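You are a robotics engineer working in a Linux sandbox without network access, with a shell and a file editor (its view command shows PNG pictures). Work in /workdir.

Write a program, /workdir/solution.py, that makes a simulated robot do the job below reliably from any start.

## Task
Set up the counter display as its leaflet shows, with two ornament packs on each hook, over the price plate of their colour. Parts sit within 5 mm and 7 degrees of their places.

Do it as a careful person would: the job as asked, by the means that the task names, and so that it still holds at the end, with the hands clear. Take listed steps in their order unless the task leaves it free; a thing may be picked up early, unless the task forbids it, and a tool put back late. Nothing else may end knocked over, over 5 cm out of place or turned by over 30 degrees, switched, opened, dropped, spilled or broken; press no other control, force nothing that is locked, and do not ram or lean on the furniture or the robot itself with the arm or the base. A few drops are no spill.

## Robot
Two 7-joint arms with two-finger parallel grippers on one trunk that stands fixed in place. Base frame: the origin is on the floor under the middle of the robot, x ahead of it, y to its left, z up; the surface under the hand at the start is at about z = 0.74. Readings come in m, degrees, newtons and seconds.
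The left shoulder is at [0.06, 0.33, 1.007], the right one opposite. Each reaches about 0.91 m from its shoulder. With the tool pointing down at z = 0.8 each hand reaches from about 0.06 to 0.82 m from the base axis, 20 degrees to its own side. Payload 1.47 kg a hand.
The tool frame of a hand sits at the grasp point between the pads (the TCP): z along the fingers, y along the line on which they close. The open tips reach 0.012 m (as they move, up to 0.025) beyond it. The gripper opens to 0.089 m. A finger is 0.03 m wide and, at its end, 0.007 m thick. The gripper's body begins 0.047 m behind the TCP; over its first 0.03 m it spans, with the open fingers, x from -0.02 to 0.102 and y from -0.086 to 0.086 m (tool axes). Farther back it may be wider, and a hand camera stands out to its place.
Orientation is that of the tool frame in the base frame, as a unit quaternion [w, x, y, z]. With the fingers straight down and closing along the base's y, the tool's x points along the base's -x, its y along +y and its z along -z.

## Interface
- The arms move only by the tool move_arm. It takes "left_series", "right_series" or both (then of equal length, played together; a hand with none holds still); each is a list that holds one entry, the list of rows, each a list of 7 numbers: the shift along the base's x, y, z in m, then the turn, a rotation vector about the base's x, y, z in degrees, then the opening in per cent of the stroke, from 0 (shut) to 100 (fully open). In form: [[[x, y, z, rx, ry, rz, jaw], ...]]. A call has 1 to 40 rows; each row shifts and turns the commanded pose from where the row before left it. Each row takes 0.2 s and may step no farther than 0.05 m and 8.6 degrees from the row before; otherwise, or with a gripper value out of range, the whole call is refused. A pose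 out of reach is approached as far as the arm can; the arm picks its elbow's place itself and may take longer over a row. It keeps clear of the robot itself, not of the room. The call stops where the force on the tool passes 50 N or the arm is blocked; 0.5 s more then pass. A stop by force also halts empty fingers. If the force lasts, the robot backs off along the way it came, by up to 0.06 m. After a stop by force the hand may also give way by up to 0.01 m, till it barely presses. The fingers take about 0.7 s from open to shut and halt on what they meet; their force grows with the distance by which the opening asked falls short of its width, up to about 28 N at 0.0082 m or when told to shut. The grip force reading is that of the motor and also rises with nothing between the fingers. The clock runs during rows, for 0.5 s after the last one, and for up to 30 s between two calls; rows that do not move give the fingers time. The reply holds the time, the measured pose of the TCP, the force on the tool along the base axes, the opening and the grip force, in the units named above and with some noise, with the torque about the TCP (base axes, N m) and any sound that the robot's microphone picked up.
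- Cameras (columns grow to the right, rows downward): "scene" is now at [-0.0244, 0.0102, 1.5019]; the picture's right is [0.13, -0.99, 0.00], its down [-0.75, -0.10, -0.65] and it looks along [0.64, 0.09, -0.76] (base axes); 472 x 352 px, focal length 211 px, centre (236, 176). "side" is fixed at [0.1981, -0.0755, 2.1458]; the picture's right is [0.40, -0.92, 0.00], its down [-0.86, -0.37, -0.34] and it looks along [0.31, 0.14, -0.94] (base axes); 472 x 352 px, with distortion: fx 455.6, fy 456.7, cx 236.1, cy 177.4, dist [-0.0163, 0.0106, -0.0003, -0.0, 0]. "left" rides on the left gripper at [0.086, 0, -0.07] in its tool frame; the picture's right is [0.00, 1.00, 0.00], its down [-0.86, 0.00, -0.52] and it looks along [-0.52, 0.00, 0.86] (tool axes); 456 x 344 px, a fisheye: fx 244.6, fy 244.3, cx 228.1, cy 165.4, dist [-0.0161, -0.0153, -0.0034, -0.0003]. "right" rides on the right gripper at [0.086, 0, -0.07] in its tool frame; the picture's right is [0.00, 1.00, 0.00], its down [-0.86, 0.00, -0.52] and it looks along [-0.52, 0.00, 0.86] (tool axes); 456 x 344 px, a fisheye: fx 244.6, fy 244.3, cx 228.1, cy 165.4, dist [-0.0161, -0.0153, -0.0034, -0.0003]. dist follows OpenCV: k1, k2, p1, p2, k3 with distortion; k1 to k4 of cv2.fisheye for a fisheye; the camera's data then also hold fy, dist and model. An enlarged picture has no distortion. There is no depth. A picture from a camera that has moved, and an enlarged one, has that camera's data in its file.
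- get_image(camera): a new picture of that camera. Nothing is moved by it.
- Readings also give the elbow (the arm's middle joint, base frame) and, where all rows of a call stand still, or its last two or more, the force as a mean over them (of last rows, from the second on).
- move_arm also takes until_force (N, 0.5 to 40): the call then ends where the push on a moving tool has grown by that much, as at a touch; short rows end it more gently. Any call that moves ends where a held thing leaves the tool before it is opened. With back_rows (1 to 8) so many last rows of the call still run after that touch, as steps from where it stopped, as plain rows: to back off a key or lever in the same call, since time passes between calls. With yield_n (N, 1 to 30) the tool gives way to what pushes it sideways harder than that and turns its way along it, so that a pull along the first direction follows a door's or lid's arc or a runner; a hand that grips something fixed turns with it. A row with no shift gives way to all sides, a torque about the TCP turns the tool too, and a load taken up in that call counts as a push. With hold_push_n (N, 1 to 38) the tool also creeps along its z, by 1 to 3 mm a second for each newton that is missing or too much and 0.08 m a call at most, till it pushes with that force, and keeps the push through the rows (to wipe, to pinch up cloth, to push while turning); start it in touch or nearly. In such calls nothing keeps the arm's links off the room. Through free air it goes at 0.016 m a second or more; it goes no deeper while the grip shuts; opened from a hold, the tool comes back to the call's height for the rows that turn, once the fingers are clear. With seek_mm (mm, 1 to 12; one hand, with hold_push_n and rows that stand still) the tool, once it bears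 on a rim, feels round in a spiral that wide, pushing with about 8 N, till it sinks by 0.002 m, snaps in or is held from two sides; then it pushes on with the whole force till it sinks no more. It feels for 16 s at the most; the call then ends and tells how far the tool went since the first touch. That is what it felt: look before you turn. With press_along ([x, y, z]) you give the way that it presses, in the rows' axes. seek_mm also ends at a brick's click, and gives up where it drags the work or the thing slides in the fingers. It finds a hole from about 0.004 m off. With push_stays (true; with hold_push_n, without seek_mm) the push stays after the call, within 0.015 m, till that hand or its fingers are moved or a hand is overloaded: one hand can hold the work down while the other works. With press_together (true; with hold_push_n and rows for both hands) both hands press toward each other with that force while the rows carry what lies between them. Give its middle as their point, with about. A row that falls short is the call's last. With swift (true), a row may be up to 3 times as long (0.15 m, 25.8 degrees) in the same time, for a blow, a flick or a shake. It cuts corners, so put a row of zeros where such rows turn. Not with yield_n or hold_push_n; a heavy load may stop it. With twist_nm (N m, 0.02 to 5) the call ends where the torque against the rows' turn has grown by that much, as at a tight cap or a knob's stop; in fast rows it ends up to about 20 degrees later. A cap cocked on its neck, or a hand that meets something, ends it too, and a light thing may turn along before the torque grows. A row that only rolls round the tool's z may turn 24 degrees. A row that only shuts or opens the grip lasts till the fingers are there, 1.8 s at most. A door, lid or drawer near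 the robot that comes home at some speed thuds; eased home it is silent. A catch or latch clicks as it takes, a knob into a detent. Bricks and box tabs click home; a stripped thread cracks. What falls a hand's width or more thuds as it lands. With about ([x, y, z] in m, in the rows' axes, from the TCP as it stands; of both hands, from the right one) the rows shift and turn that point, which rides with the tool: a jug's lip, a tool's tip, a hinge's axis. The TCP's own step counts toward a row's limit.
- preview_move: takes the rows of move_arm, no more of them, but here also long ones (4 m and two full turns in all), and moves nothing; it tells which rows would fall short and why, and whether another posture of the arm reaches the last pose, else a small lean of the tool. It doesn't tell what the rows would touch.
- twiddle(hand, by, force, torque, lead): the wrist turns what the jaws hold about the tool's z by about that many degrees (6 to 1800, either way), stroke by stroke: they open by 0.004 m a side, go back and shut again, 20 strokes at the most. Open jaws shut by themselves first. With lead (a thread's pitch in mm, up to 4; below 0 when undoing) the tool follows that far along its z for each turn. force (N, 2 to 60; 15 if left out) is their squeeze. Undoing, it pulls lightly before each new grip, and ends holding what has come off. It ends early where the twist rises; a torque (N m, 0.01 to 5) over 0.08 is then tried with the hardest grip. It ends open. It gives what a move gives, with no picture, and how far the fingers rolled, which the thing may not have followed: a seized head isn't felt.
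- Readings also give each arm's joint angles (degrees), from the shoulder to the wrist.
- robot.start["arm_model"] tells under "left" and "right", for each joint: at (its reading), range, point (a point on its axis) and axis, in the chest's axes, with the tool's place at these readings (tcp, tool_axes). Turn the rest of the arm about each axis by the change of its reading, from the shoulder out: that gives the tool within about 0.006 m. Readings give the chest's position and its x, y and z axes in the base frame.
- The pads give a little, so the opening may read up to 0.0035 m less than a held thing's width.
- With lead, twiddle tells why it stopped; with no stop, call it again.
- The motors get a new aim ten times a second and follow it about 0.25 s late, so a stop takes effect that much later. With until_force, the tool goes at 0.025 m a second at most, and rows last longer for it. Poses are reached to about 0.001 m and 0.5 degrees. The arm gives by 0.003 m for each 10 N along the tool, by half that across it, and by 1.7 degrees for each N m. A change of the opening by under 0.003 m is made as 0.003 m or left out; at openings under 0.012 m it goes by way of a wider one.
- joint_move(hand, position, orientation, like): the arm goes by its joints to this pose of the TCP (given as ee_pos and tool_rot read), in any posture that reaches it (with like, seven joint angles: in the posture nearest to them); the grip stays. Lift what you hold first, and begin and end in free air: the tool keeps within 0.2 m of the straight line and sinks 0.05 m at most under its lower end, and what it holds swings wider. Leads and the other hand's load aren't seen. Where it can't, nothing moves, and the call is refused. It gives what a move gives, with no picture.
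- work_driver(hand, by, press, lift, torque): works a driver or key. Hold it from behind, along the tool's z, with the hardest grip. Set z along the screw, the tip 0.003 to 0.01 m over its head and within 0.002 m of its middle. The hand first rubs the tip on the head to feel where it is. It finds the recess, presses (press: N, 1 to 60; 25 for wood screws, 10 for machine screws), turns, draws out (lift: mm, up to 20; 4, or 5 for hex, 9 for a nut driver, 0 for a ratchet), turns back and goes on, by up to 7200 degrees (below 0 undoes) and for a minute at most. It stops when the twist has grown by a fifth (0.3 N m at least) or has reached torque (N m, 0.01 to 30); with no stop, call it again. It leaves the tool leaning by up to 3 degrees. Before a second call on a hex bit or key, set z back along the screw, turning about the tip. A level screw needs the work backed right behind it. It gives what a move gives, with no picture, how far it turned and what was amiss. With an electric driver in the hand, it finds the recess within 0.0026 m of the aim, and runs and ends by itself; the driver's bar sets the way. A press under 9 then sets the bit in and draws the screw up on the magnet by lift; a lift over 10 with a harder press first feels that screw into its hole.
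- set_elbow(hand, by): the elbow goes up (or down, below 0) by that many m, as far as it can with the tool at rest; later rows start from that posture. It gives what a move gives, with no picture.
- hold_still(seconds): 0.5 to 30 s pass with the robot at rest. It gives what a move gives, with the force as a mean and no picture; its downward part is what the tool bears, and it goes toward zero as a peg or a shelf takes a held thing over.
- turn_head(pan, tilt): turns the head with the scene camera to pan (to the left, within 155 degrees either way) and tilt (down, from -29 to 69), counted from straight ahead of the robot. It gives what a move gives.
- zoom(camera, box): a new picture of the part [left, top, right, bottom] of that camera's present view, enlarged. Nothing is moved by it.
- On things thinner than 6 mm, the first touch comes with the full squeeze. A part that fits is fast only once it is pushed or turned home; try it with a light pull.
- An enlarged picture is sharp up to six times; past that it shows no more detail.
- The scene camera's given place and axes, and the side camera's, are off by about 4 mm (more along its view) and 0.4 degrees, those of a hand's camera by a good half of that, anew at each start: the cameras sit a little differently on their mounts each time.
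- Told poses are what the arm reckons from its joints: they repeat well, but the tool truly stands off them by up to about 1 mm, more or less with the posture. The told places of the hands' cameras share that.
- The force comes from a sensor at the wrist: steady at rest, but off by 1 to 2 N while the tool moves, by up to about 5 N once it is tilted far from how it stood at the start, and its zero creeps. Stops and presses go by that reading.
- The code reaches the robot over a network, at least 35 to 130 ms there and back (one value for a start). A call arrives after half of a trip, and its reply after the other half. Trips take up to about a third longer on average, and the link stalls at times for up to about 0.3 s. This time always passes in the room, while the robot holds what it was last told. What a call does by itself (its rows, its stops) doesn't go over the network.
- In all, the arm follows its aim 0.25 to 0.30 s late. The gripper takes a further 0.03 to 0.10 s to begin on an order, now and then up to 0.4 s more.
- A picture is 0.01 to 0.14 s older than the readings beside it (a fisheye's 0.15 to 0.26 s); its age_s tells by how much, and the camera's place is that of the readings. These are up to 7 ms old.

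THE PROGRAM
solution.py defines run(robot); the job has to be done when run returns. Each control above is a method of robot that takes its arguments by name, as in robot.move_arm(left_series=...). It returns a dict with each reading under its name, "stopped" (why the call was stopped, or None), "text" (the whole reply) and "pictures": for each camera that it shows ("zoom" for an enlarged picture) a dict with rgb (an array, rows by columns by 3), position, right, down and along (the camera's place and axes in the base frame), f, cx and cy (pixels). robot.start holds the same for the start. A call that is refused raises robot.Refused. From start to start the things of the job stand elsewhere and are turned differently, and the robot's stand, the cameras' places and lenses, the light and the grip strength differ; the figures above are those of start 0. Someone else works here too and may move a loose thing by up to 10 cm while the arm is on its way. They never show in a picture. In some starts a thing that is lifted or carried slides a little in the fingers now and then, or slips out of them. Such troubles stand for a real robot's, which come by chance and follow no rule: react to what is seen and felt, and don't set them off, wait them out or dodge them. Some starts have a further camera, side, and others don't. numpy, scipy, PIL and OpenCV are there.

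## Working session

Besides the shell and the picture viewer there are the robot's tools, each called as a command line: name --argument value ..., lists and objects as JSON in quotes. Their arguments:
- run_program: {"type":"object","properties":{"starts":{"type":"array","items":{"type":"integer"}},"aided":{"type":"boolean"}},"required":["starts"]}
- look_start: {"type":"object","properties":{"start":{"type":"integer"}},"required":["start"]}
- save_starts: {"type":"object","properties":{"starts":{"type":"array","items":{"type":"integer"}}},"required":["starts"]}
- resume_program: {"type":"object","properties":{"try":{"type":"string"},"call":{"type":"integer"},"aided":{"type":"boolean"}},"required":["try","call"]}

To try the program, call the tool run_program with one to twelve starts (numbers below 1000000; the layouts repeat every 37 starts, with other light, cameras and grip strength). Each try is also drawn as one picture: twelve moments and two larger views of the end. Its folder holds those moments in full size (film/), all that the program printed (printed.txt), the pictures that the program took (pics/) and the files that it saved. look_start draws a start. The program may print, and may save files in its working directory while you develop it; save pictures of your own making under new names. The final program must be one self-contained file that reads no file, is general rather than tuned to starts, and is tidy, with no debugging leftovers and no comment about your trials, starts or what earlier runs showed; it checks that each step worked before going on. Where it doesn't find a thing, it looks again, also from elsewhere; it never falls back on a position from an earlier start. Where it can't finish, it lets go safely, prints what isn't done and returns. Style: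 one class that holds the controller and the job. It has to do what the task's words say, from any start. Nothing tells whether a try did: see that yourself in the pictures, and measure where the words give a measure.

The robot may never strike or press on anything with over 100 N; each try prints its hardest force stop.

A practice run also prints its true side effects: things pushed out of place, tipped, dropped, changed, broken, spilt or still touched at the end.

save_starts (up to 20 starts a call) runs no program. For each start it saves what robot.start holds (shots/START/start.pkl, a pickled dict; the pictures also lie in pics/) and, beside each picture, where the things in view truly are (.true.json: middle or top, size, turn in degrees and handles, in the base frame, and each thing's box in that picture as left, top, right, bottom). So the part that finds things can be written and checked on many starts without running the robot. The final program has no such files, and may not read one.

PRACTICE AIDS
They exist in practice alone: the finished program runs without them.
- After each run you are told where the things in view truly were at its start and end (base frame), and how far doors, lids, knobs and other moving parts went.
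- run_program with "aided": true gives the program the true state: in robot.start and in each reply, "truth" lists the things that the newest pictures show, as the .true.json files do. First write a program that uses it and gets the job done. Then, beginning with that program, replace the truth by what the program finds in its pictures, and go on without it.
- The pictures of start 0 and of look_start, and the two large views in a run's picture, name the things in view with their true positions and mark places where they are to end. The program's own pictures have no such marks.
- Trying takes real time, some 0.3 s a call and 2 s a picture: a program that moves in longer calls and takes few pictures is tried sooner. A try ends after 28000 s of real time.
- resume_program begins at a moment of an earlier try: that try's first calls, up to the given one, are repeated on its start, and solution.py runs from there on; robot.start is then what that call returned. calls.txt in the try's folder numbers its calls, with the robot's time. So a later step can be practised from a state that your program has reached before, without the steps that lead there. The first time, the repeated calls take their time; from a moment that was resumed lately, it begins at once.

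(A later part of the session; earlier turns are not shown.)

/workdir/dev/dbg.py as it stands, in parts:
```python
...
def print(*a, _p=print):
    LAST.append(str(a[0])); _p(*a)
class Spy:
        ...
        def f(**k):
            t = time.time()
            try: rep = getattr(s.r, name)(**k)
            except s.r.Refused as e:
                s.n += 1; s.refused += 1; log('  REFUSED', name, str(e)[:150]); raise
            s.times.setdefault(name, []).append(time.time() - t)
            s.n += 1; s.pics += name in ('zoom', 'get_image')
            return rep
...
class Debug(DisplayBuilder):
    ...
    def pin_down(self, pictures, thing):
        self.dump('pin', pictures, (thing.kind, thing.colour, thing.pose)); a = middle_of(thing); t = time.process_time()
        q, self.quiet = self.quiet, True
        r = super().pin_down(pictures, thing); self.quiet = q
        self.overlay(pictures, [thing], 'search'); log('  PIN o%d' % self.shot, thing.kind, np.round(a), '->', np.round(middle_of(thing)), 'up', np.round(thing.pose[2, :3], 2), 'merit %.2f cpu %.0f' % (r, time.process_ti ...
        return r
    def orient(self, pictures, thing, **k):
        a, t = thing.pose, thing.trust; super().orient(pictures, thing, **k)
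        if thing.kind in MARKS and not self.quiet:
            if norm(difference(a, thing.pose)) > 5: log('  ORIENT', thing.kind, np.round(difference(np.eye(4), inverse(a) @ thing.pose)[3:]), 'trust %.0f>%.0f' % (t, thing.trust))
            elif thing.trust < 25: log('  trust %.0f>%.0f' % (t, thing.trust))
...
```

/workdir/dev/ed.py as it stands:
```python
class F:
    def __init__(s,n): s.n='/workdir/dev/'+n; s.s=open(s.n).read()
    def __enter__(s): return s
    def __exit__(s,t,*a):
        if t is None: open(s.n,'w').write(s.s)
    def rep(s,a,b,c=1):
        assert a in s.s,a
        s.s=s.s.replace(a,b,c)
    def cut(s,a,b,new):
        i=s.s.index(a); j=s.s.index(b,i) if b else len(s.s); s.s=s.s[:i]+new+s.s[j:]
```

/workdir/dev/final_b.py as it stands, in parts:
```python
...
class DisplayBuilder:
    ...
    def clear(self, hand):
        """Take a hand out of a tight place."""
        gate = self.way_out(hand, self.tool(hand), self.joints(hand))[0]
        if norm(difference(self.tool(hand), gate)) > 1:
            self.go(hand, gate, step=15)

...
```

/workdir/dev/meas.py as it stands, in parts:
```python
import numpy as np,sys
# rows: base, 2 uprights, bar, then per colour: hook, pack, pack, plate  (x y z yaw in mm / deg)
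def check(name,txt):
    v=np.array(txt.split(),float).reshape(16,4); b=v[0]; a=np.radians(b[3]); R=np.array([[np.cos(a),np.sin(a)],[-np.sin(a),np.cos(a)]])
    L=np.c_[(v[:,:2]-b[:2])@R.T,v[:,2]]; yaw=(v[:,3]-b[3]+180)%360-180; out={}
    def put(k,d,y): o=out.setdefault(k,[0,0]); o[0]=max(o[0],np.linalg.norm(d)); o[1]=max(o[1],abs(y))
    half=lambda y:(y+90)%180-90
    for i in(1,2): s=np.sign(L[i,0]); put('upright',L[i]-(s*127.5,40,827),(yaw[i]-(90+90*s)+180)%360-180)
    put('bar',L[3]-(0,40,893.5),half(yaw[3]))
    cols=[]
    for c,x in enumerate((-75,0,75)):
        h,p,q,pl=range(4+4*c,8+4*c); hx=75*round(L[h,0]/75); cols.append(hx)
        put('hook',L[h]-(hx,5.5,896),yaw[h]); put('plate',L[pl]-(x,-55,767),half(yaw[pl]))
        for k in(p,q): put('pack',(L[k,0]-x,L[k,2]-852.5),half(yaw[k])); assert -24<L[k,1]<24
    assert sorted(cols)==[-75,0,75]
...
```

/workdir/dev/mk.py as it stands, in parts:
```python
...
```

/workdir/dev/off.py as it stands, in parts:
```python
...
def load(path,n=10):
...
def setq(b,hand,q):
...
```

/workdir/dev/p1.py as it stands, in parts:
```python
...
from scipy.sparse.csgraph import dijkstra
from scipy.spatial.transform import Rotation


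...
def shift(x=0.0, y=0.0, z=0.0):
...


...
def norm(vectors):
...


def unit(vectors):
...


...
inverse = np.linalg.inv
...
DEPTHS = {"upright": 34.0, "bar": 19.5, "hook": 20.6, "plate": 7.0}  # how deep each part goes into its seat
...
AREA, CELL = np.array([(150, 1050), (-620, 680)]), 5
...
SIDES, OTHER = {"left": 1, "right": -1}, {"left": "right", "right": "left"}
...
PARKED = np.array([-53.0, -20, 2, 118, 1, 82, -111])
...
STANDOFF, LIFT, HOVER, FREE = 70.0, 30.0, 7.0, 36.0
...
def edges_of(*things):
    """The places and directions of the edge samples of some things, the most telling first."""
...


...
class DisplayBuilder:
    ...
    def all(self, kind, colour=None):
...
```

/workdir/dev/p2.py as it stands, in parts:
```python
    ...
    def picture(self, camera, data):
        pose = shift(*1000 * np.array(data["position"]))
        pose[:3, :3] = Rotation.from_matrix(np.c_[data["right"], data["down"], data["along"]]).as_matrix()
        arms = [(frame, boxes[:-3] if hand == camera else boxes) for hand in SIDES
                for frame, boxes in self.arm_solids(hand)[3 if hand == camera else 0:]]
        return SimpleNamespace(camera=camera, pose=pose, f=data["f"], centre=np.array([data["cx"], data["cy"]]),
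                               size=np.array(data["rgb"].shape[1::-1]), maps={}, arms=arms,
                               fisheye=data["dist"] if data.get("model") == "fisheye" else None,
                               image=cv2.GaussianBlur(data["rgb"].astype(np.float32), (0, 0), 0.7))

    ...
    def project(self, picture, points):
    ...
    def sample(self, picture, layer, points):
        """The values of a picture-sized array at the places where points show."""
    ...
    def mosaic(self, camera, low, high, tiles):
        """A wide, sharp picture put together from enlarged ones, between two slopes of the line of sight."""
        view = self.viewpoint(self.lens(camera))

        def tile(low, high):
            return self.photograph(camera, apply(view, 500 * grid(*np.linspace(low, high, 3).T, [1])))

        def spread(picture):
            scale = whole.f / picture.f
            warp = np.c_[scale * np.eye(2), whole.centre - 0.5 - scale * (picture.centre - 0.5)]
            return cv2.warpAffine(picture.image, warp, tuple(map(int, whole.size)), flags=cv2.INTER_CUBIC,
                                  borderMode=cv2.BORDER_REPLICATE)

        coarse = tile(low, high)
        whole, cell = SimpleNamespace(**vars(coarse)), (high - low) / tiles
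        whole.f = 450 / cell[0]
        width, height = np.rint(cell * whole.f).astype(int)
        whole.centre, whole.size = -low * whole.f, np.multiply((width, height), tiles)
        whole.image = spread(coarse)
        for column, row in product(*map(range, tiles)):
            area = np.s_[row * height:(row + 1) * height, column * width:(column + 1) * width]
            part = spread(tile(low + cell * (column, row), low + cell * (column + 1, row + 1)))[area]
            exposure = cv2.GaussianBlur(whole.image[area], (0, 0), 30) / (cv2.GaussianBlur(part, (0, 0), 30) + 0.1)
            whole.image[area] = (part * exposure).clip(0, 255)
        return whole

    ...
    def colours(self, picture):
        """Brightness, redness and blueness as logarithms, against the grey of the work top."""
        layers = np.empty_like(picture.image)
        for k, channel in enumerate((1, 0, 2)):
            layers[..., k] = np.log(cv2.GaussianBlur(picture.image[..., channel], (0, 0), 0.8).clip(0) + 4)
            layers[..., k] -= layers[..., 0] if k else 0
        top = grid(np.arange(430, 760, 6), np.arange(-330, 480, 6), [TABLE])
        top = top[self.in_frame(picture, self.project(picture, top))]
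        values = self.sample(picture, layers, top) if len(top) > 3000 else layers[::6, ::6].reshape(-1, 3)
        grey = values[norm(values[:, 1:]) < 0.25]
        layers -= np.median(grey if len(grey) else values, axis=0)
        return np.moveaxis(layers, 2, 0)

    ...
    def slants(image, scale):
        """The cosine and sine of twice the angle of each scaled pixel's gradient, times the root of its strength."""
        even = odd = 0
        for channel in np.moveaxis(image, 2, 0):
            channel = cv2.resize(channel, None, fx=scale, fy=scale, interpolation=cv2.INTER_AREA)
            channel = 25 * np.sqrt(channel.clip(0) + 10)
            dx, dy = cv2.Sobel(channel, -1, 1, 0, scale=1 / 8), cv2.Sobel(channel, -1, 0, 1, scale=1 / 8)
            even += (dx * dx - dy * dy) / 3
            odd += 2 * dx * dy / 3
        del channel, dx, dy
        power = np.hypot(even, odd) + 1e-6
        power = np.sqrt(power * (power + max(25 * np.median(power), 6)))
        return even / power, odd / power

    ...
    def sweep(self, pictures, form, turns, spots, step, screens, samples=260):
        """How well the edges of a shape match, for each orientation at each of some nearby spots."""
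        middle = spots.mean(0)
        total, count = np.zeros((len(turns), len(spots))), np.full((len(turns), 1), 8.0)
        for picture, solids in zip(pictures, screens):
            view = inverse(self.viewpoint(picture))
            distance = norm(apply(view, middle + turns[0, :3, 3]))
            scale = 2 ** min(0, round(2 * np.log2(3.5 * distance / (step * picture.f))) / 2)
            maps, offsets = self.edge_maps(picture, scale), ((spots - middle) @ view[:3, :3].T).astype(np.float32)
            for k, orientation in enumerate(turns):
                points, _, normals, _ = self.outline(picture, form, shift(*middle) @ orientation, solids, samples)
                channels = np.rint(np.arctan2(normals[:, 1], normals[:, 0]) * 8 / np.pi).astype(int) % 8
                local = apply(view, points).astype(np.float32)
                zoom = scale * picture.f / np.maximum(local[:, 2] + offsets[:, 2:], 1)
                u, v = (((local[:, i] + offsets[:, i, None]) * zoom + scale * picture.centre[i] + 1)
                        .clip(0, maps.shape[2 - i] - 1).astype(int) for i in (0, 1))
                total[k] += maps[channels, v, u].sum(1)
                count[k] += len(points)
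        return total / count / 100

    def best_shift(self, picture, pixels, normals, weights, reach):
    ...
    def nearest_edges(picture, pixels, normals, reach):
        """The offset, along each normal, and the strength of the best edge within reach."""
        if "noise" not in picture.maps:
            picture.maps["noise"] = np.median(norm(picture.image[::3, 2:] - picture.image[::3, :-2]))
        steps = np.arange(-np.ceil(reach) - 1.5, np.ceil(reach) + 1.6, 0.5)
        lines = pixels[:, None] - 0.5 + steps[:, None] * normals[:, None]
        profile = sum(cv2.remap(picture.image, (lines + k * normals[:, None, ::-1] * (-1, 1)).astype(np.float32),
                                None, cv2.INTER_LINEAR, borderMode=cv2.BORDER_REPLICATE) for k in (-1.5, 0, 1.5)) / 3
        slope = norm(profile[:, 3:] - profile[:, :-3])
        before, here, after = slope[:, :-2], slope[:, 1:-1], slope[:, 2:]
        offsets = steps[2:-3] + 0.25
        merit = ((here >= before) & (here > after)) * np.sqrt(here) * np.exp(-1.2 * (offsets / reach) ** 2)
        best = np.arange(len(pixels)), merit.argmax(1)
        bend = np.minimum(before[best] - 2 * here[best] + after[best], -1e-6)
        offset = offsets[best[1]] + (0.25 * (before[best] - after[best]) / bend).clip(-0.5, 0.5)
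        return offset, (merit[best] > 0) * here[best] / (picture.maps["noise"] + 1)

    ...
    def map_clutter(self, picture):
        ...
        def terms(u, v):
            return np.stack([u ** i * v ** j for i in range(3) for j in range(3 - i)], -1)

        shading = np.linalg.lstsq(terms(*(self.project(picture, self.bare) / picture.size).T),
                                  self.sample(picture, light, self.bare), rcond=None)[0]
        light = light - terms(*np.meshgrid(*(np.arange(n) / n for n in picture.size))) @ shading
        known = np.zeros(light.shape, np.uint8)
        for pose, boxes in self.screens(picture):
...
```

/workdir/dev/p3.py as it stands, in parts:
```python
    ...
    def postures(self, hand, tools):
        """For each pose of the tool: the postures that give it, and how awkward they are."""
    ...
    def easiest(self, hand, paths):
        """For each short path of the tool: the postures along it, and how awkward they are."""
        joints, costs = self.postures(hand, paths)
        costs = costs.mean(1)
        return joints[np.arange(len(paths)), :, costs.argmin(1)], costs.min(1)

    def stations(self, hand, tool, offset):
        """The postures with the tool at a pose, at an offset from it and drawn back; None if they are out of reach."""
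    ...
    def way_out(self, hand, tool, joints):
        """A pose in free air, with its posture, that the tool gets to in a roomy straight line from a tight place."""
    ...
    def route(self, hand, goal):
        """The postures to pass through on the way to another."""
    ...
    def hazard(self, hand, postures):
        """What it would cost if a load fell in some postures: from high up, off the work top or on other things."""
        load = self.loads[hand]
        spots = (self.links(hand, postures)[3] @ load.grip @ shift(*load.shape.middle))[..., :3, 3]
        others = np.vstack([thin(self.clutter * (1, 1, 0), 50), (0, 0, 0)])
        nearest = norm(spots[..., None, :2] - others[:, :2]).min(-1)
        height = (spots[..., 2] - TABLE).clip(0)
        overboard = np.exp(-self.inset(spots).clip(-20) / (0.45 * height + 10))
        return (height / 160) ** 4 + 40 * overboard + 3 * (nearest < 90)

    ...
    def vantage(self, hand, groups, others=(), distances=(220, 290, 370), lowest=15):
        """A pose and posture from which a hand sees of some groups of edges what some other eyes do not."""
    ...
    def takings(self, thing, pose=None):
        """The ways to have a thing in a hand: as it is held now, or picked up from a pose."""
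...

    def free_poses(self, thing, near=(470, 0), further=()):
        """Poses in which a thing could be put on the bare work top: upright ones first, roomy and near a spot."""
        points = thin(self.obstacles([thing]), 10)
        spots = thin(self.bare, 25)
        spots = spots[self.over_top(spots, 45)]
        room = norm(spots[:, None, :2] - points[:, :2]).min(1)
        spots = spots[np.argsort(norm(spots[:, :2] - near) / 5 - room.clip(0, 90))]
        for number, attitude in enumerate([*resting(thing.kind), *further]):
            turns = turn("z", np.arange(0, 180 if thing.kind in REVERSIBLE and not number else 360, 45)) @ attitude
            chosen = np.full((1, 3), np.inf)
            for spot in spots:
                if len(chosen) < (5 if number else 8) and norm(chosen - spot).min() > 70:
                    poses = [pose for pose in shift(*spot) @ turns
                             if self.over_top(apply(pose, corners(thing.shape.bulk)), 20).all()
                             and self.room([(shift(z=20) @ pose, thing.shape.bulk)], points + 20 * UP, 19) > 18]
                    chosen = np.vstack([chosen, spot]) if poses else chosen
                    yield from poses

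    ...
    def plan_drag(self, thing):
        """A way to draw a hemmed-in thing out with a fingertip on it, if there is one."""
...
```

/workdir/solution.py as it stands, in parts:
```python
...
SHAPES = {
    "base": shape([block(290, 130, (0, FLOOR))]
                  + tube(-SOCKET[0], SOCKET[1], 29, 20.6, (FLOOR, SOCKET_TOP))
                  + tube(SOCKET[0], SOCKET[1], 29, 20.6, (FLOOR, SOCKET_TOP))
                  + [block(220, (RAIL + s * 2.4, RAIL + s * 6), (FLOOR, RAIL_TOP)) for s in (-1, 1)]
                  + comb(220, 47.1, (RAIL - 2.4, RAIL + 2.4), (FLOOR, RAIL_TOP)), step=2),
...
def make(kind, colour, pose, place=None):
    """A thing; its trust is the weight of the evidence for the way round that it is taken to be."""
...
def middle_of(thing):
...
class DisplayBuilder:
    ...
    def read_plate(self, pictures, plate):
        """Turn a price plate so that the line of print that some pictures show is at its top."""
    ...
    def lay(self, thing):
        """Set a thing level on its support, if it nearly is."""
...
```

```bash
cd /workdir/dev; python3 - <<'E'
from ed import F
with F('p2.py') as f:
    f.rep('''            return np.stack([u ** i * v ** j for i in range(3) for j in range(3 - i)], -1)

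        shading = np.linalg.lstsq(terms(*(self.project(picture, self.bare) / picture.size).T),
                                  self.sample(picture, light, self.bare), rcond=None)[0]
        light = light - terms(*np.meshgrid(*(np.arange(n) / n for n in picture.size))) @ shading
''','''            return (u ** i * v ** j for i in range(3) for j in range(3 - i))

        shading = np.linalg.lstsq(np.transpose([*terms(*(self.project(picture, self.bare) / picture.size).T)]),
                                  self.sample(picture, light, self.bare), rcond=None)[0]
        for weight, term in zip(shading, terms(*np.meshgrid(*(np.arange(n) / n for n in picture.size), sparse=True))):
            light -= weight * term
''')
E
echo "print('clutter',b.clutter.shape,b.clutter.mean(0))" >> t_mem.py
python3 mk.py final; (timeout 500 python3 t_mem.py final_b.py | tail -1) & timeout 500 python3 t_mem.py ../solution.py > /tmp/mem_c.txt; wait; head -16 /tmp/mem_c.txt; tail -1 /tmp/mem_c.txt; cat t_route.py t_carry.py | head -50; ls ../runs/031_start189/*.pkl | head -30; sed -n 285,350p p4.py
```

```text
2053 lines
clutter (26408, 3) [727.77673432 549.72250833 895.0408967 ]
libs 77
module 95 95
init 105 105
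  panorama     peak 105 -> 159, now 124
  sweep        peak 159 -> 172, now 173
  matches      peak 159 -> 175, now 175
  find         peak 159 -> 175, now 176
  overviews    peak 182 -> 220, now 221
  overviews    peak 220 -> 249, now 250
  fit          peak 249 -> 268, now 252
  sweep        peak 269 -> 290, now 291
  settle       peak 269 -> 290, now 291
  find         peak 268 -> 290, now 291
  sweep        peak 291 -> 300, now 300
  settle       peak 291 -> 300, now 300
  find         peak 291 -> 300, now 300
clutter (26408, 3) [727.77673432 549.72250833 895.0408967 ]
exec(open('/workdir/dev/off.py').read())
for path in ('021_start39/upset0369','021_start44/upset0345'):
    b=load('/workdir/runs/%s.pkl'%path)
    for h in SIDES:
        if abs(b.joints(h)-PARKED).max()<15: continue
        print(path,h,np.round(b.joints(h)),np.round(b.tool(h)[:3,3]),'load',b.loads[h] and b.loads[h].kind,'room',b.arm_room(h,b.joints(h),b.surroundings(h),50))
        q0=b.joints(h)
        for i in range(3):
            setq(b,h,q0); t=time.time()
            g,q=b.way_out(h,b.tool(h),b.joints(h)); print(' gate',np.round(difference(b.tool(h),g))); setq(b,h,q)
            try: print('  ',len(b.route(h,PARKED)),'%.1fs'%(time.time()-t))
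            except Setback as e: print('  ',e)
exec(open('/workdir/dev/off.py').read())
if os.environ.get('HZ'): exec(open(os.environ['HZ']).read())
R=[];T=[];out=[];N=[];E=[]
for path,h,i,frame,width,target,pth in pickle.load(open(sys.argv[1],'rb')):
    b=load(path); b.visits=[]; b.chance=np.random.default_rng(1)
    for x in SIDES: setq(b,x,PARKED)
    t=b.things[i]; kind=t.kind; tool=t.pose@frame; up=shift(z=max(LIFT,DEPTHS.get(kind,0)+HOVER))@tool
    q=b.stations(h,tool,up[:3,3]-tool[:3,3])[1]; setq(b,h,q); b.reading[h+'_opening']=width/1000
    t.grip=inverse(frame); t.width=width; b.loads[h]=t
    g,q=b.way_out(h,b.tool(h),q); setq(b,h,q)
    tool=target@frame; J=b.stations(h,tool,pth[0])
    goal=b.way_out(h,*b.way_out(h,shift(*pth[0]+6*unit(pth[0]-pth[1]))@tool,J[1]))[1]
    t0=time.time()
    try: r=b.route(h,goal)
    except Setback: out.append('FAIL'); continue
    T.append(time.time()-t0)
    Q=np.vstack([np.linspace(a,c,2+int(norm((a-c)*JOINT_WEIGHTS)/3)) for a,c in zip(r,r[1:])]); s=b.links(h,Q)[3]@t.grip@np.r_[t.shape.middle,1]
    R.append(np.mean(((s[:,2]-TABLE)/300)**4*0.4)); N.append((len(r)-1,len(Q))); e=np.exp(-b.inset(s).clip(0)/(0.45*(s[:,2]-TABLE)+10)); E.append(e.mean())
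    out.append('%s%d %.0f/%.0f/%.0f e%.2f/%.2f/%.2f'%(kind[:2],len(r)-1,s[0,2],s[:,2].max(),s[-1,2],e[0],e.max(),e[-1]))
if len(sys.argv)>2: print(' | '.join(out))
print('risk %.4f max %.3f edge %.4f cpu %.1f max %.1f'%(np.mean(R),max(R),np.mean(E),np.mean(T),max(T)),'legs,steps',np.mean(N,0),out.count('FAIL'))
../runs/031_start189/pin0228.pkl
../runs/031_start189/search0014.pkl
../runs/031_start189/search0080.pkl
../runs/031_start189/search0214.pkl
../runs/031_start189/state0107.pkl
../runs/031_start189/state0151.pkl
../runs/031_start189/state0184.pkl
../runs/031_start189/state0228.pkl
../runs/031_start189/state0266.pkl
../runs/031_start189/state0300.pkl
../runs/031_start189/state0335.pkl
../runs/031_start189/state0371.pkl
../runs/031_start189/upset0199.pkl
        if not self.check_loose([wide], near):
            raise Setback(f"something near the {thing.kind} has moved")

    def feel_down(self, hand, tool, width):
        """Bring the fingers round a flat thing, so low that they just clear its support once they are shut."""
        self.go(hand, tool @ shift(z=15 - STANDOFF), shift(z=8) @ tool, step=6, until_force=5)
        self.glide(hand, [shift(z=-7) @ tool], step=0.8, until_force=1.5)
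        growth = tip_depth(width) - tip_depth(self.opening(hand))
        self.go(hand, shift(z=0.4 - growth * tool[2, 2]) @ self.tool(hand))

    def pick(self, plan):
        """Pick a part up, unless a close look shows that the plan no longer fits it."""
        hand, thing = plan.hand, plan.thing
        self.park(OTHER[hand])
        self.clear(hand)
        self.grip(hand, plan.width + 2 * self.slack())
        planned = thing.pose @ plan.frame
        self.visits.append((hand, planned))
        self.travel(hand, planned @ shift(z=-STANDOFF), self.stations(hand, planned, LIFT * UP)[2])
        self.look_at(hand, thing)
        tool = thing.pose @ plan.frame
        if norm(difference(planned, tool)) > 7:
            return
        if np.ptp(extent_of(thing)[:, 2]) < 12:
            self.feel_down(hand, tool, plan.width)
        else:
            self.go(hand, tool @ shift(z=15 - STANDOFF), tool, step=6, until_force=5)
        self.grip(hand, plan.width - 3 if thing.kind == "pack" else 0)
        if not self.holds(hand, plan.width):
            self.grip(hand, plan.width + 2 * self.slack())
            self.go(hand, tool @ shift(z=-STANDOFF), step=10)
            self.forget(thing)
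            raise Setback(f"the {hand} hand missed the {thing.kind}")
        thing.grip, thing.width, self.loads[hand] = inverse(self.tool(hand)) @ thing.pose, plan.width, thing
        thing.grip[1, 3], thing.tries = inverse(plan.frame)[1, 3], 0
        self.go(hand, shift(z=max(LIFT, DEPTHS.get(thing.kind, 0) + HOVER)) @ tool, step=5)

    def drag(self, plan):
        """Draw a thing along its support with the shut fingers."""
        hand = plan.hand
        self.visits.append((hand, plan.tool))
        self.park(OTHER[hand])
        self.clear(hand)
        self.grip(hand, 0)
        self.travel(hand, plan.tool @ shift(z=-STANDOFF), plan.joints)
        self.go(hand, shift(z=5) @ plan.tool, step=6, until_force=5)
        self.glide(hand, [shift(z=-3) @ plan.tool], step=1, until_force=2)
        self.glide(hand, [shift(*plan.move) @ self.tool(hand)], step=4, hold_push_n=4, press_along=[0, 0, -1])
        plan.thing.pose, self.aims[hand] = shift(*plan.move) @ plan.thing.pose, self.tool(hand)
        above = shift(z=5) @ self.tool(hand)
        self.go(hand, above, above @ shift(z=-STANDOFF), step=6, until_force=8)

    def bring(self, hand, target, path):
        """Carry a load to just before a path that leads to a pose; tells whether it got there."""
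        load = self.loads[hand]
        tool = target @ inverse(load.grip)
        self.visits.append((hand, tool))
        postures = self.stations(hand, tool, path[0])
        if postures is None:
            return False
        goal = shift(*path[0] + 6 * unit(path[0] - path[1])) @ tool
        if norm(difference(self.tool(hand), goal)) > 25:
            self.park(OTHER[hand])
            self.travel(hand, *self.way_out(hand, goal, postures[1]))
        gate = self.aims[hand]
        if not self.glide(hand, [goal], step=5, until_force=4):
```

```bash
cd /workdir/dev; sed -n 17,22p /tmp/mem_c.txt; cat > t_mem2.py <<'E'
# transient memory of the planning stages, on saved states
exec(open('/workdir/dev/off.py').read())
import tracemalloc,collections
worst=collections.defaultdict(float); stack=[]
for name in 'options takings plan_stopover free_poses vantage insight hidden shortest hazard way_out easiest surroundings plan_drag escapes pin_down sweep matches'.split():
    f=DisplayBuilder.__dict__[name]
    if isinstance(f,staticmethod) or name=='free_poses': continue
    def w(f=f,name=name):
        def g(*a,**k):
            now,p=tracemalloc.get_traced_memory()
            for s in stack: s[1]=max(s[1],p)
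            stack.append([now,now]); tracemalloc.reset_peak()
            try: return f(*a,**k)
            finally:
                p=tracemalloc.get_traced_memory()[1]
                for s in stack: s[1]=max(s[1],p)
                n0,pk=stack.pop(); worst[name]=max(worst[name],(pk-n0)/1e6)
        return g
    setattr(DisplayBuilder,name,w())
tracemalloc.start()
for path,h,i,frame,width,target,pth in pickle.load(open('carry_a.pkl','rb'))[:40:5]:
    b=load(path); b.visits=[]; b.chance=np.random.default_rng(1)
    for x in SIDES: setq(b,x,PARKED)
    t=b.things[i]; kind=t.kind; tool=t.pose@frame; up=shift(z=max(LIFT,DEPTHS.get(kind,0)+HOVER))@tool
    b.takings(t); b.vantage(h,[edges_of(t)]); next(b.free_poses(t))
    q=b.stations(h,tool,up[:3,3]-tool[:3,3])[1]; setq(b,h,q); b.reading[h+'_opening']=width/1000
    t.grip=inverse(frame); t.width=width; b.loads[h]=t
    g,q=b.way_out(h,b.tool(h),q); setq(b,h,q)
    tool=target@frame; J=b.stations(h,tool,pth[0])
    goal=b.way_out(h,*b.way_out(h,shift(*pth[0]+6*unit(pth[0]-pth[1]))@tool,J[1]))[1]
    try: b.route(h,goal)
    except Setback: pass
print({k:round(v) for k,v in worst.items()})
worst.clear()
tracemalloc.reset_peak(); n=tracemalloc.get_traced_memory()[0]; b.loads={h:None for h in SIDES}; next(b.free_poses(t)); print('free_poses',(tracemalloc.get_traced_memory()[1]-n)/1e6, len(b.clutter))
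b.plan_drag(b.all('hook')[-1]); print({k:round(v) for k,v in worst.items()})
E
timeout 560 python3 t_mem2.py
```

```text
  map_clutter  peak 300 -> 326, now 292
end 277 326 19 things 33 s
leaflet white [890.55  25.24 868.85]
base white [671.94 -22.72 763.  ]
rack wood [636.45 283.98 752.5 ]
rest wood [484.41  10.1  745.5 ]
{'easiest': 31, 'options': 32, 'takings': 32, 'insight': 13, 'surroundings': 6, 'vantage': 13, 'way_out': 6, 'hazard': 4, 'shortest': 5}
free_poses 157.535568 7385
{'easiest': 299, 'options': 8, 'takings': 8, 'escapes': 8, 'plan_drag': 300}
```

```bash
cd /workdir/dev; python3 - <<'E'
from ed import F
with F('p1.py') as f:
    f.rep("from scipy.spatial.transform import Rotation\n","from scipy.spatial import KDTree\nfrom scipy.spatial.transform import Rotation\n")
with F('p3.py') as f:
    f.rep('''        joints, costs = self.postures(hand, paths)
        costs = costs.mean(1)
        return joints[np.arange(len(paths)), :, costs.argmin(1)], costs.min(1)
''','''        results = []
        for batch in np.array_split(paths, paths[..., 0, 0].size // 300 + 1):
            joints, costs = self.postures(hand, batch)
            costs = costs.mean(1)
            results.append((joints[np.arange(len(batch)), :, costs.argmin(1)], costs.min(1)))
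        return tuple(map(np.concatenate, zip(*results)))
''')
    f.rep("nearest = norm(spots[..., None, :2] - others[:, :2]).min(-1)","nearest = KDTree(others[:, :2]).query(spots[..., :2])[0]")
    f.rep("room = norm(spots[:, None, :2] - points[:, :2]).min(1)","room = KDTree(points[:, :2]).query(spots[:, :2])[0]")
with F('p2.py') as f:
    f.rep("total, count = np.zeros((len(turns), len(spots))), np.full((len(turns), 1), 8.0)","total, count = np.zeros((len(turns), len(spots)), np.float32), np.full((len(turns), 1), 8.0)")
    f.rep("        return total / count / 100\n","        total /= 100 * count\n        return total\n")
    f.rep('image=cv2.GaussianBlur(data["rgb"].astype(np.float32), (0, 0), 0.7))','image=cv2.GaussianBlur(data["rgb"] * SHADES, (0, 0), 0.7).astype(np.uint16))')
    f.rep('''            exposure = cv2.GaussianBlur(whole.image[area], (0, 0), 30) / (cv2.GaussianBlur(part, (0, 0), 30) + 0.1)
            whole.image[area] = (part * exposure).clip(0, 255)
''','''            wanted, given = (cv2.GaussianBlur(image / SHADES, (0, 0), 30) for image in (whole.image[area], part))
            whole.image[area] = (part * wanted / (given + 0.1)).clip(0, 255 * SHADES)
''')
    f.rep("        layers = np.empty_like(picture.image)\n","        layers = np.empty(picture.image.shape, np.float32)\n")
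    f.rep("np.log(cv2.GaussianBlur(picture.image[..., channel], (0, 0), 0.8).clip(0) + 4)","np.log(cv2.GaussianBlur(picture.image[..., channel] / SHADES, (0, 0), 0.8) + 4)")
    f.rep('''            channel = cv2.resize(channel, None, fx=scale, fy=scale, interpolation=cv2.INTER_AREA)
            channel = 25 * np.sqrt(channel.clip(0) + 10)
''','''            channel = cv2.resize(channel / SHADES, None, fx=scale, fy=scale, interpolation=cv2.INTER_AREA)
            channel = 25 * np.sqrt(channel + 10)
''')
    f.rep("np.median(norm(picture.image[::3, 2:] - picture.image[::3, :-2]))","np.median(norm(picture.image[::3, 2:] / SHADES - picture.image[::3, :-2] / SHADES))")
    f.rep('''                                None, cv2.INTER_LINEAR, borderMode=cv2.BORDER_REPLICATE) for k in (-1.5, 0, 1.5)) / 3
''','''                                None, cv2.INTER_LINEAR, borderMode=cv2.BORDER_REPLICATE) / SHADES
                      for k in (-1.5, 0, 1.5)) / 3
''')
E
grep -n "CREDIBLE =\|^CREDIBLE\|^SURE\|^MOUNT_PLAY\|^CELL\|^AREA" p1.py; sed -n 236,262p p1.py; python3 -c "
import pickle,numpy as np
s=pickle.load(open('/workdir/shots/197/start.pkl','rb')); r=s['pictures']['scene']['rgb']; print(r.dtype,r.shape,(r*np.float32(256)).dtype,(r.astype('u2')/np.float32(256)).dtype,np.__version__)"
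```

```text
190:MOUNT_PLAY = ((2, 2, 2.5, 0.25, 0.25, 0.25), (4, 4, 6, 0.4, 0.4, 0.4))  # of a hand's camera, and of the head's
231:CREDIBLE = 0.55  # the share of its outline that a thing has to show
232:SURE = {"upright": 0.7, "bar": 0.7, "hook": 0.65, "plate": 0.7, "pack": 0.7}  # more of these, as they have doubles
233:AREA, CELL = np.array([(150, 1050), (-620, 680)]), 5
# --------------------------------------------------------------------- robot

SIDES, OTHER = {"left": 1, "right": -1}, {"left": "right", "right": "left"}
UPPER_ARM, FOREARM, WRIST = np.array([[52.5, 0, 293], [-77.5, 0, 342.5], [-76, 0, 246.8]])
PARKED = np.array([-53.0, -20, 2, 118, 1, 82, -111])
JOINT_WEIGHTS = (1, 1, 1, 1, 0.6, 0.6, 0.3)
STROKE = 88.8
# Ways to hold each part: the axis on which the fingers close, the width there, where the pads go, and a cost.
GRIPS = {
    "upright": [(axis, 20, (0, 0, z), (125 - z) / 55) for axis in (0, 1) for z in (125, 95, 60, 25)],
    "bar": [(axis, width, (x, 0, 11), abs(x) / 40) for axis, width in ((1, 6), (2, 22)) for x in (0, -37, 37, -95, 95)],
    "hook": [(1, 12.5, (0, 0, 20), 0), (0, 16, (0, 0, 26), 0)],
    "plate": ([(0, 46, (0, y, 20), abs(y) / 9) for y in (0, -18, 18)]
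              + [(1, 4, (x, 0, 20), abs(x) / 40) for x in (0, -12, 12)]),
    "pack": [(0, 44, (0, 0, 38), 0), (1, 18, (0, 0, 32), 1)],
}
PAD_SHIFTS = grid((0, -5, 5, -10, 10), [0], (0, -3, -6, -9, -12, -16))
STANDOFF, LIFT, HOVER, FREE = 70.0, 30.0, 7.0, 36.0
PICK_SLACK, LEAST_SLACK, PLACE_SLACK = 7.0, 3.0, 4.0
DESCENT = np.outer((15, 0), UP)  # the way down onto the work top
TRIES, TRIES_A_GRIP = 32, 4  # steps that may be spent on one place of the display, and with one grip


def tip_depth(opening):
    """How far the fingertips reach beyond the tool's centre."""
    return np.sqrt(55 ** 2 - (opening / 2 - 9) ** 2) - 29.9

uint8 (352, 472, 3) float32 float32 2.3.5
```

```bash
cd /workdir/dev; python3 - <<'E'
from ed import F
with F('p1.py') as f:
    f.rep("AREA, CELL = np.array(","SHADES = np.float32(256)  # the steps of a stored picture for each grey level of the camera\nAREA, CELL = np.array(")
E
python3 mk.py final; awk 'length>120{print FILENAME": "FNR}' ../solution.py; (timeout 560 python3 t_mem2.py > /tmp/m2.txt 2>&1 &) ; timeout 500 python3 t_mem.py ../solution.py > /tmp/mem_c.txt; head -n -20 /tmp/mem_c.txt; paste <(tail -19 /tmp/mem_b.txt) <(tail -20 /tmp/mem_c.txt) | column -t -s$'\t'; sleep 30; cat /tmp/m2.txt
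```

```text
2060 lines
libs 77
module 95 95
init 103 103
  panorama     peak 103 -> 135, now 115
  sweep        peak 140 -> 156, now 156
  matches      peak 135 -> 159, now 159
  find         peak 135 -> 159, now 160
  overviews    peak 166 -> 180, now 180
  overviews    peak 180 -> 198, now 198
  fit          peak 198 -> 227, now 210
  sweep        peak 227 -> 245, now 245
  settle       peak 227 -> 245, now 245
  find         peak 227 -> 245, now 245
  sweep        peak 245 -> 254, now 254
  settle       peak 245 -> 254, now 254
  find         peak 245 -> 254, now 254
  map_clutter  peak 254 -> 280, now 246
end 202 280 19 things 31 sbash: column: command not found
```

```bash
cd /workdir/dev; paste <(tail -19 /tmp/mem_b.txt) <(tail -20 /tmp/mem_c.txt); for i in $(seq 50); do pgrep -f t_mem2.py >/dev/null || break; sleep 5; done; cat /tmp/m2.txt
```

```text
leaflet white [890.6   25.26 868.85]	leaflet white [890.56  25.26 868.85]
base white [671.94 -22.72 763.  ]	base white [671.94 -22.72 763.  ]
rack wood [636.45 283.98 752.5 ]	rack wood [636.46 283.99 752.5 ]
rest wood [484.41  10.1  745.5 ]	rest wood [484.41  10.1  745.5 ]
pack blue [547.04 -25.04 778.  ]	pack blue [547.03 -25.04 778.  ]
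pack blue [ 548.23 -234.02  778.  ]	pack blue [ 548.22 -234.02  778.  ]
pack red [ 676.21 -236.05  778.  ]	pack red [ 676.2  -236.04  778.  ]
pack red [ 593.52 -337.62  778.  ]	pack red [ 593.51 -337.61  778.  ]
pack green [ 769.22 -274.11  778.  ]	pack green [ 769.21 -274.11  778.  ]
pack green [ 493.57 -217.34  778.  ]	pack green [ 493.56 -217.33  778.  ]
upright pale [693.01 320.51 820.  ]	upright pale [693.03 320.53 820.  ]
upright pale [694.8  250.39 820.  ]	upright pale [694.81 250.39 820.  ]
plate blue [608.93 283.16 760.  ]	plate blue [608.94 283.18 760.  ]
plate red [648.84 284.22 760.  ]	plate red [648.85 284.24 760.  ]
plate green [568.9  282.16 760.  ]	plate green [568.91 282.18 760.  ]
hook dark [516.5  243.47 755.1 ]	hook dark [516.5  243.46 755.1 ]
hook dark [455.46 338.57 755.1 ]	hook dark [455.43 338.59 755.1 ]
hook dark [677.34 405.07 755.1 ]	hook dark [677.35 405.09 755.1 ]
bar steel [434.   -49.98 751.  ]	bar steel [434.   -49.96 751.  ]
	clutter (26301, 3) [727.02961865 549.96524847 894.97737729]
{'easiest': 13, 'options': 13, 'takings': 13, 'insight': 13, 'surroundings': 6, 'vantage': 13, 'way_out': 6, 'hazard': 2, 'shortest': 3}
free_poses 1.522016 7385
{'easiest': 17, 'options': 8, 'takings': 8, 'escapes': 8, 'plan_drag': 18}
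```

```bash
cd /workdir/dev; sed -n 55,100p dbg.py | grep -n "pin\|PIN" ; grep -a "PIN" ../runs/031_start189/log.txt | head -3; cat > t_pin2.py <<'E'
exec(open('/workdir/dev/off.py').read())
import resource
p='/workdir/runs/031_start189/pin0228.pkl'; b=load(p); d=pickle.load(open(p,'rb'))
pics=[SimpleNamespace(**{**q,'maps':{},'image':q['image'].astype('u2')*256}) for q in d[1]]
print([type(x) for x in d[2:]])
a=d[2:]; t=make(*a) if len(a)==3 else SimpleNamespace(**a[0],shape=SHAPES[a[0]['kind']])
print(t.kind,middle_of(t)); print(b.pin_down(pics,t),middle_of(t),resource.getrusage(0).ru_maxrss//1024); b.orient(pics,t); b.lay(t)
pl=make('plate','red',t.pose); b.read_plate(pics,pl); print('ok')
E
timeout 200 python3 t_pin2.py
cat > end35.txt <<'E'
195: 437 -92 763 -90 477 -220 827 90 476 36 827 -90 476 -92 893 90 441 -16 896 -90 427 -16 852 90 447 -16 853 -90 382 -18 767 -90 442 -166 896 -90 428 -92 852 -90 449 -92 854 93 382 -93 767 90 442 -92 896 -90 446 -166 853 91 427 -166 852 -89 382 -168 767 -89
198: 535 -90 763 -90 574 -218 827 90 574 38 827 -90 573 -89 893 90 538 -89 896 -90 524 -15 851 90 546 -15 853 90 480 -15 767 90 538 -15 896 -90 544 -89 853 -91 524 -89 851 -90 480 -90 767 -90 538 -164 896 -90 543 -164 853 -90 524 -163 851 -90 480 -165 767 -90
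200: 643 -31 763 -82 700 -152 827 98 665 101 827 -82 681 -26 893 98 657 -105 896 -82 645 44 853 98 623 41 852 -83 579 36 767 -82 647 -31 896 -82 634 -33 852 -83 655 -30 853 99 589 -38 767 -82 637 43 896 -82 642 -107 852 -83 663 -105 853 -82 599 -113 767 -82
201: 642 12 763 -105 713 126 827 -105 647 -122 827 75 679 3 893 75 646 12 896 -105 671 82 853 76 651 88 852 -104 608 98 767 76 627 -60 896 -105 652 10 853 76 632 15 852 76 589 27 767 -105 665 84 896 -105 613 -56 852 -104 634 -62 853 -103 570 -47 767 -105
E
python3 meas.py end35.txt; cp ../solution.py final_c.py; md5sum final_c.py
```

```text
18:    def pin_down(self, pictures, thing):
19:        self.dump('pin', pictures, (thing.kind, thing.colour, thing.pose)); a = middle_of(thing); t = time.process_time()
21:        r = super().pin_down(pictures, thing); self.quiet = q
22:        self.overlay(pictures, [thing], 'search'); log('  PIN o%d' % self.shot, thing.kind, np.round(a), '->', np.round(middle_of(thing)), 'up', np.round(thing.pose[2, :3], 2), 'merit %.2f cpu %.0f' % (r, time.process_time() - t))
  PIN o22 bar [613. -92. 763.] -> [602. -90. 766.] up [-0.07 -0.    1.  ] merit 0.83 cpu 23
[<class 'tuple'>]
195 upright 1.1mm/0° bar 1.1mm/0° hook 1.8mm/0° plate 1.0mm/1° pack 1.5mm/3°
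198 upright 1.1mm/0° bar 2.3mm/0° hook 2.7mm/0° plate 0.0mm/0° pack 2.5mm/1°
200 upright 0.5mm/0° bar 1.8mm/0° hook 1.9mm/0° plate 1.0mm/0° pack 1.2mm/1°
201 upright 1.4mm/0° bar 2.2mm/0° hook 2.1mm/0° plate 1.0mm/1° pack 1.9mm/2°
1d66e472bf801a5a06d8035e60705dc8  final_c.pyTraceback (most recent call last):
  File "/workdir/dev/t_pin2.py", line 6, in <module>
    a=d[2:]; t=make(*a) if len(a)==3 else SimpleNamespace(**a[0],shape=SHAPES[a[0]['kind']])
                                          ~~~~~~~~~~~~~~~^^^^^^^^^^^^^^^^^^^^^^^^^^^^^^^^^^^
TypeError: types.SimpleNamespace() argument after ** must be a mapping, not tuple
```

```bash
cd /workdir/dev; sed -i 's/^a=d\[2:\].*/t=make(*d[2])/' t_pin2.py; timeout 200 python3 t_pin2.py; nohup ./memlog.sh > /tmp/memlog.txt 2>&1 < /dev/null & echo $! > /tmp/memlog.pid; sleep 4; cat /tmp/memlog.txt; md5sum /workdir/solution.py
```

```text
[<class 'tuple'>]
bar [612.96 -91.66 763.  ]
0.8248607928968112 [601.91 -90.34 765.59] 136
ok
22:18:15 3620 14 2
22:18:18 3619 14 2
1d66e472bf801a5a06d8035e60705dc8  /workdir/solution.py
```

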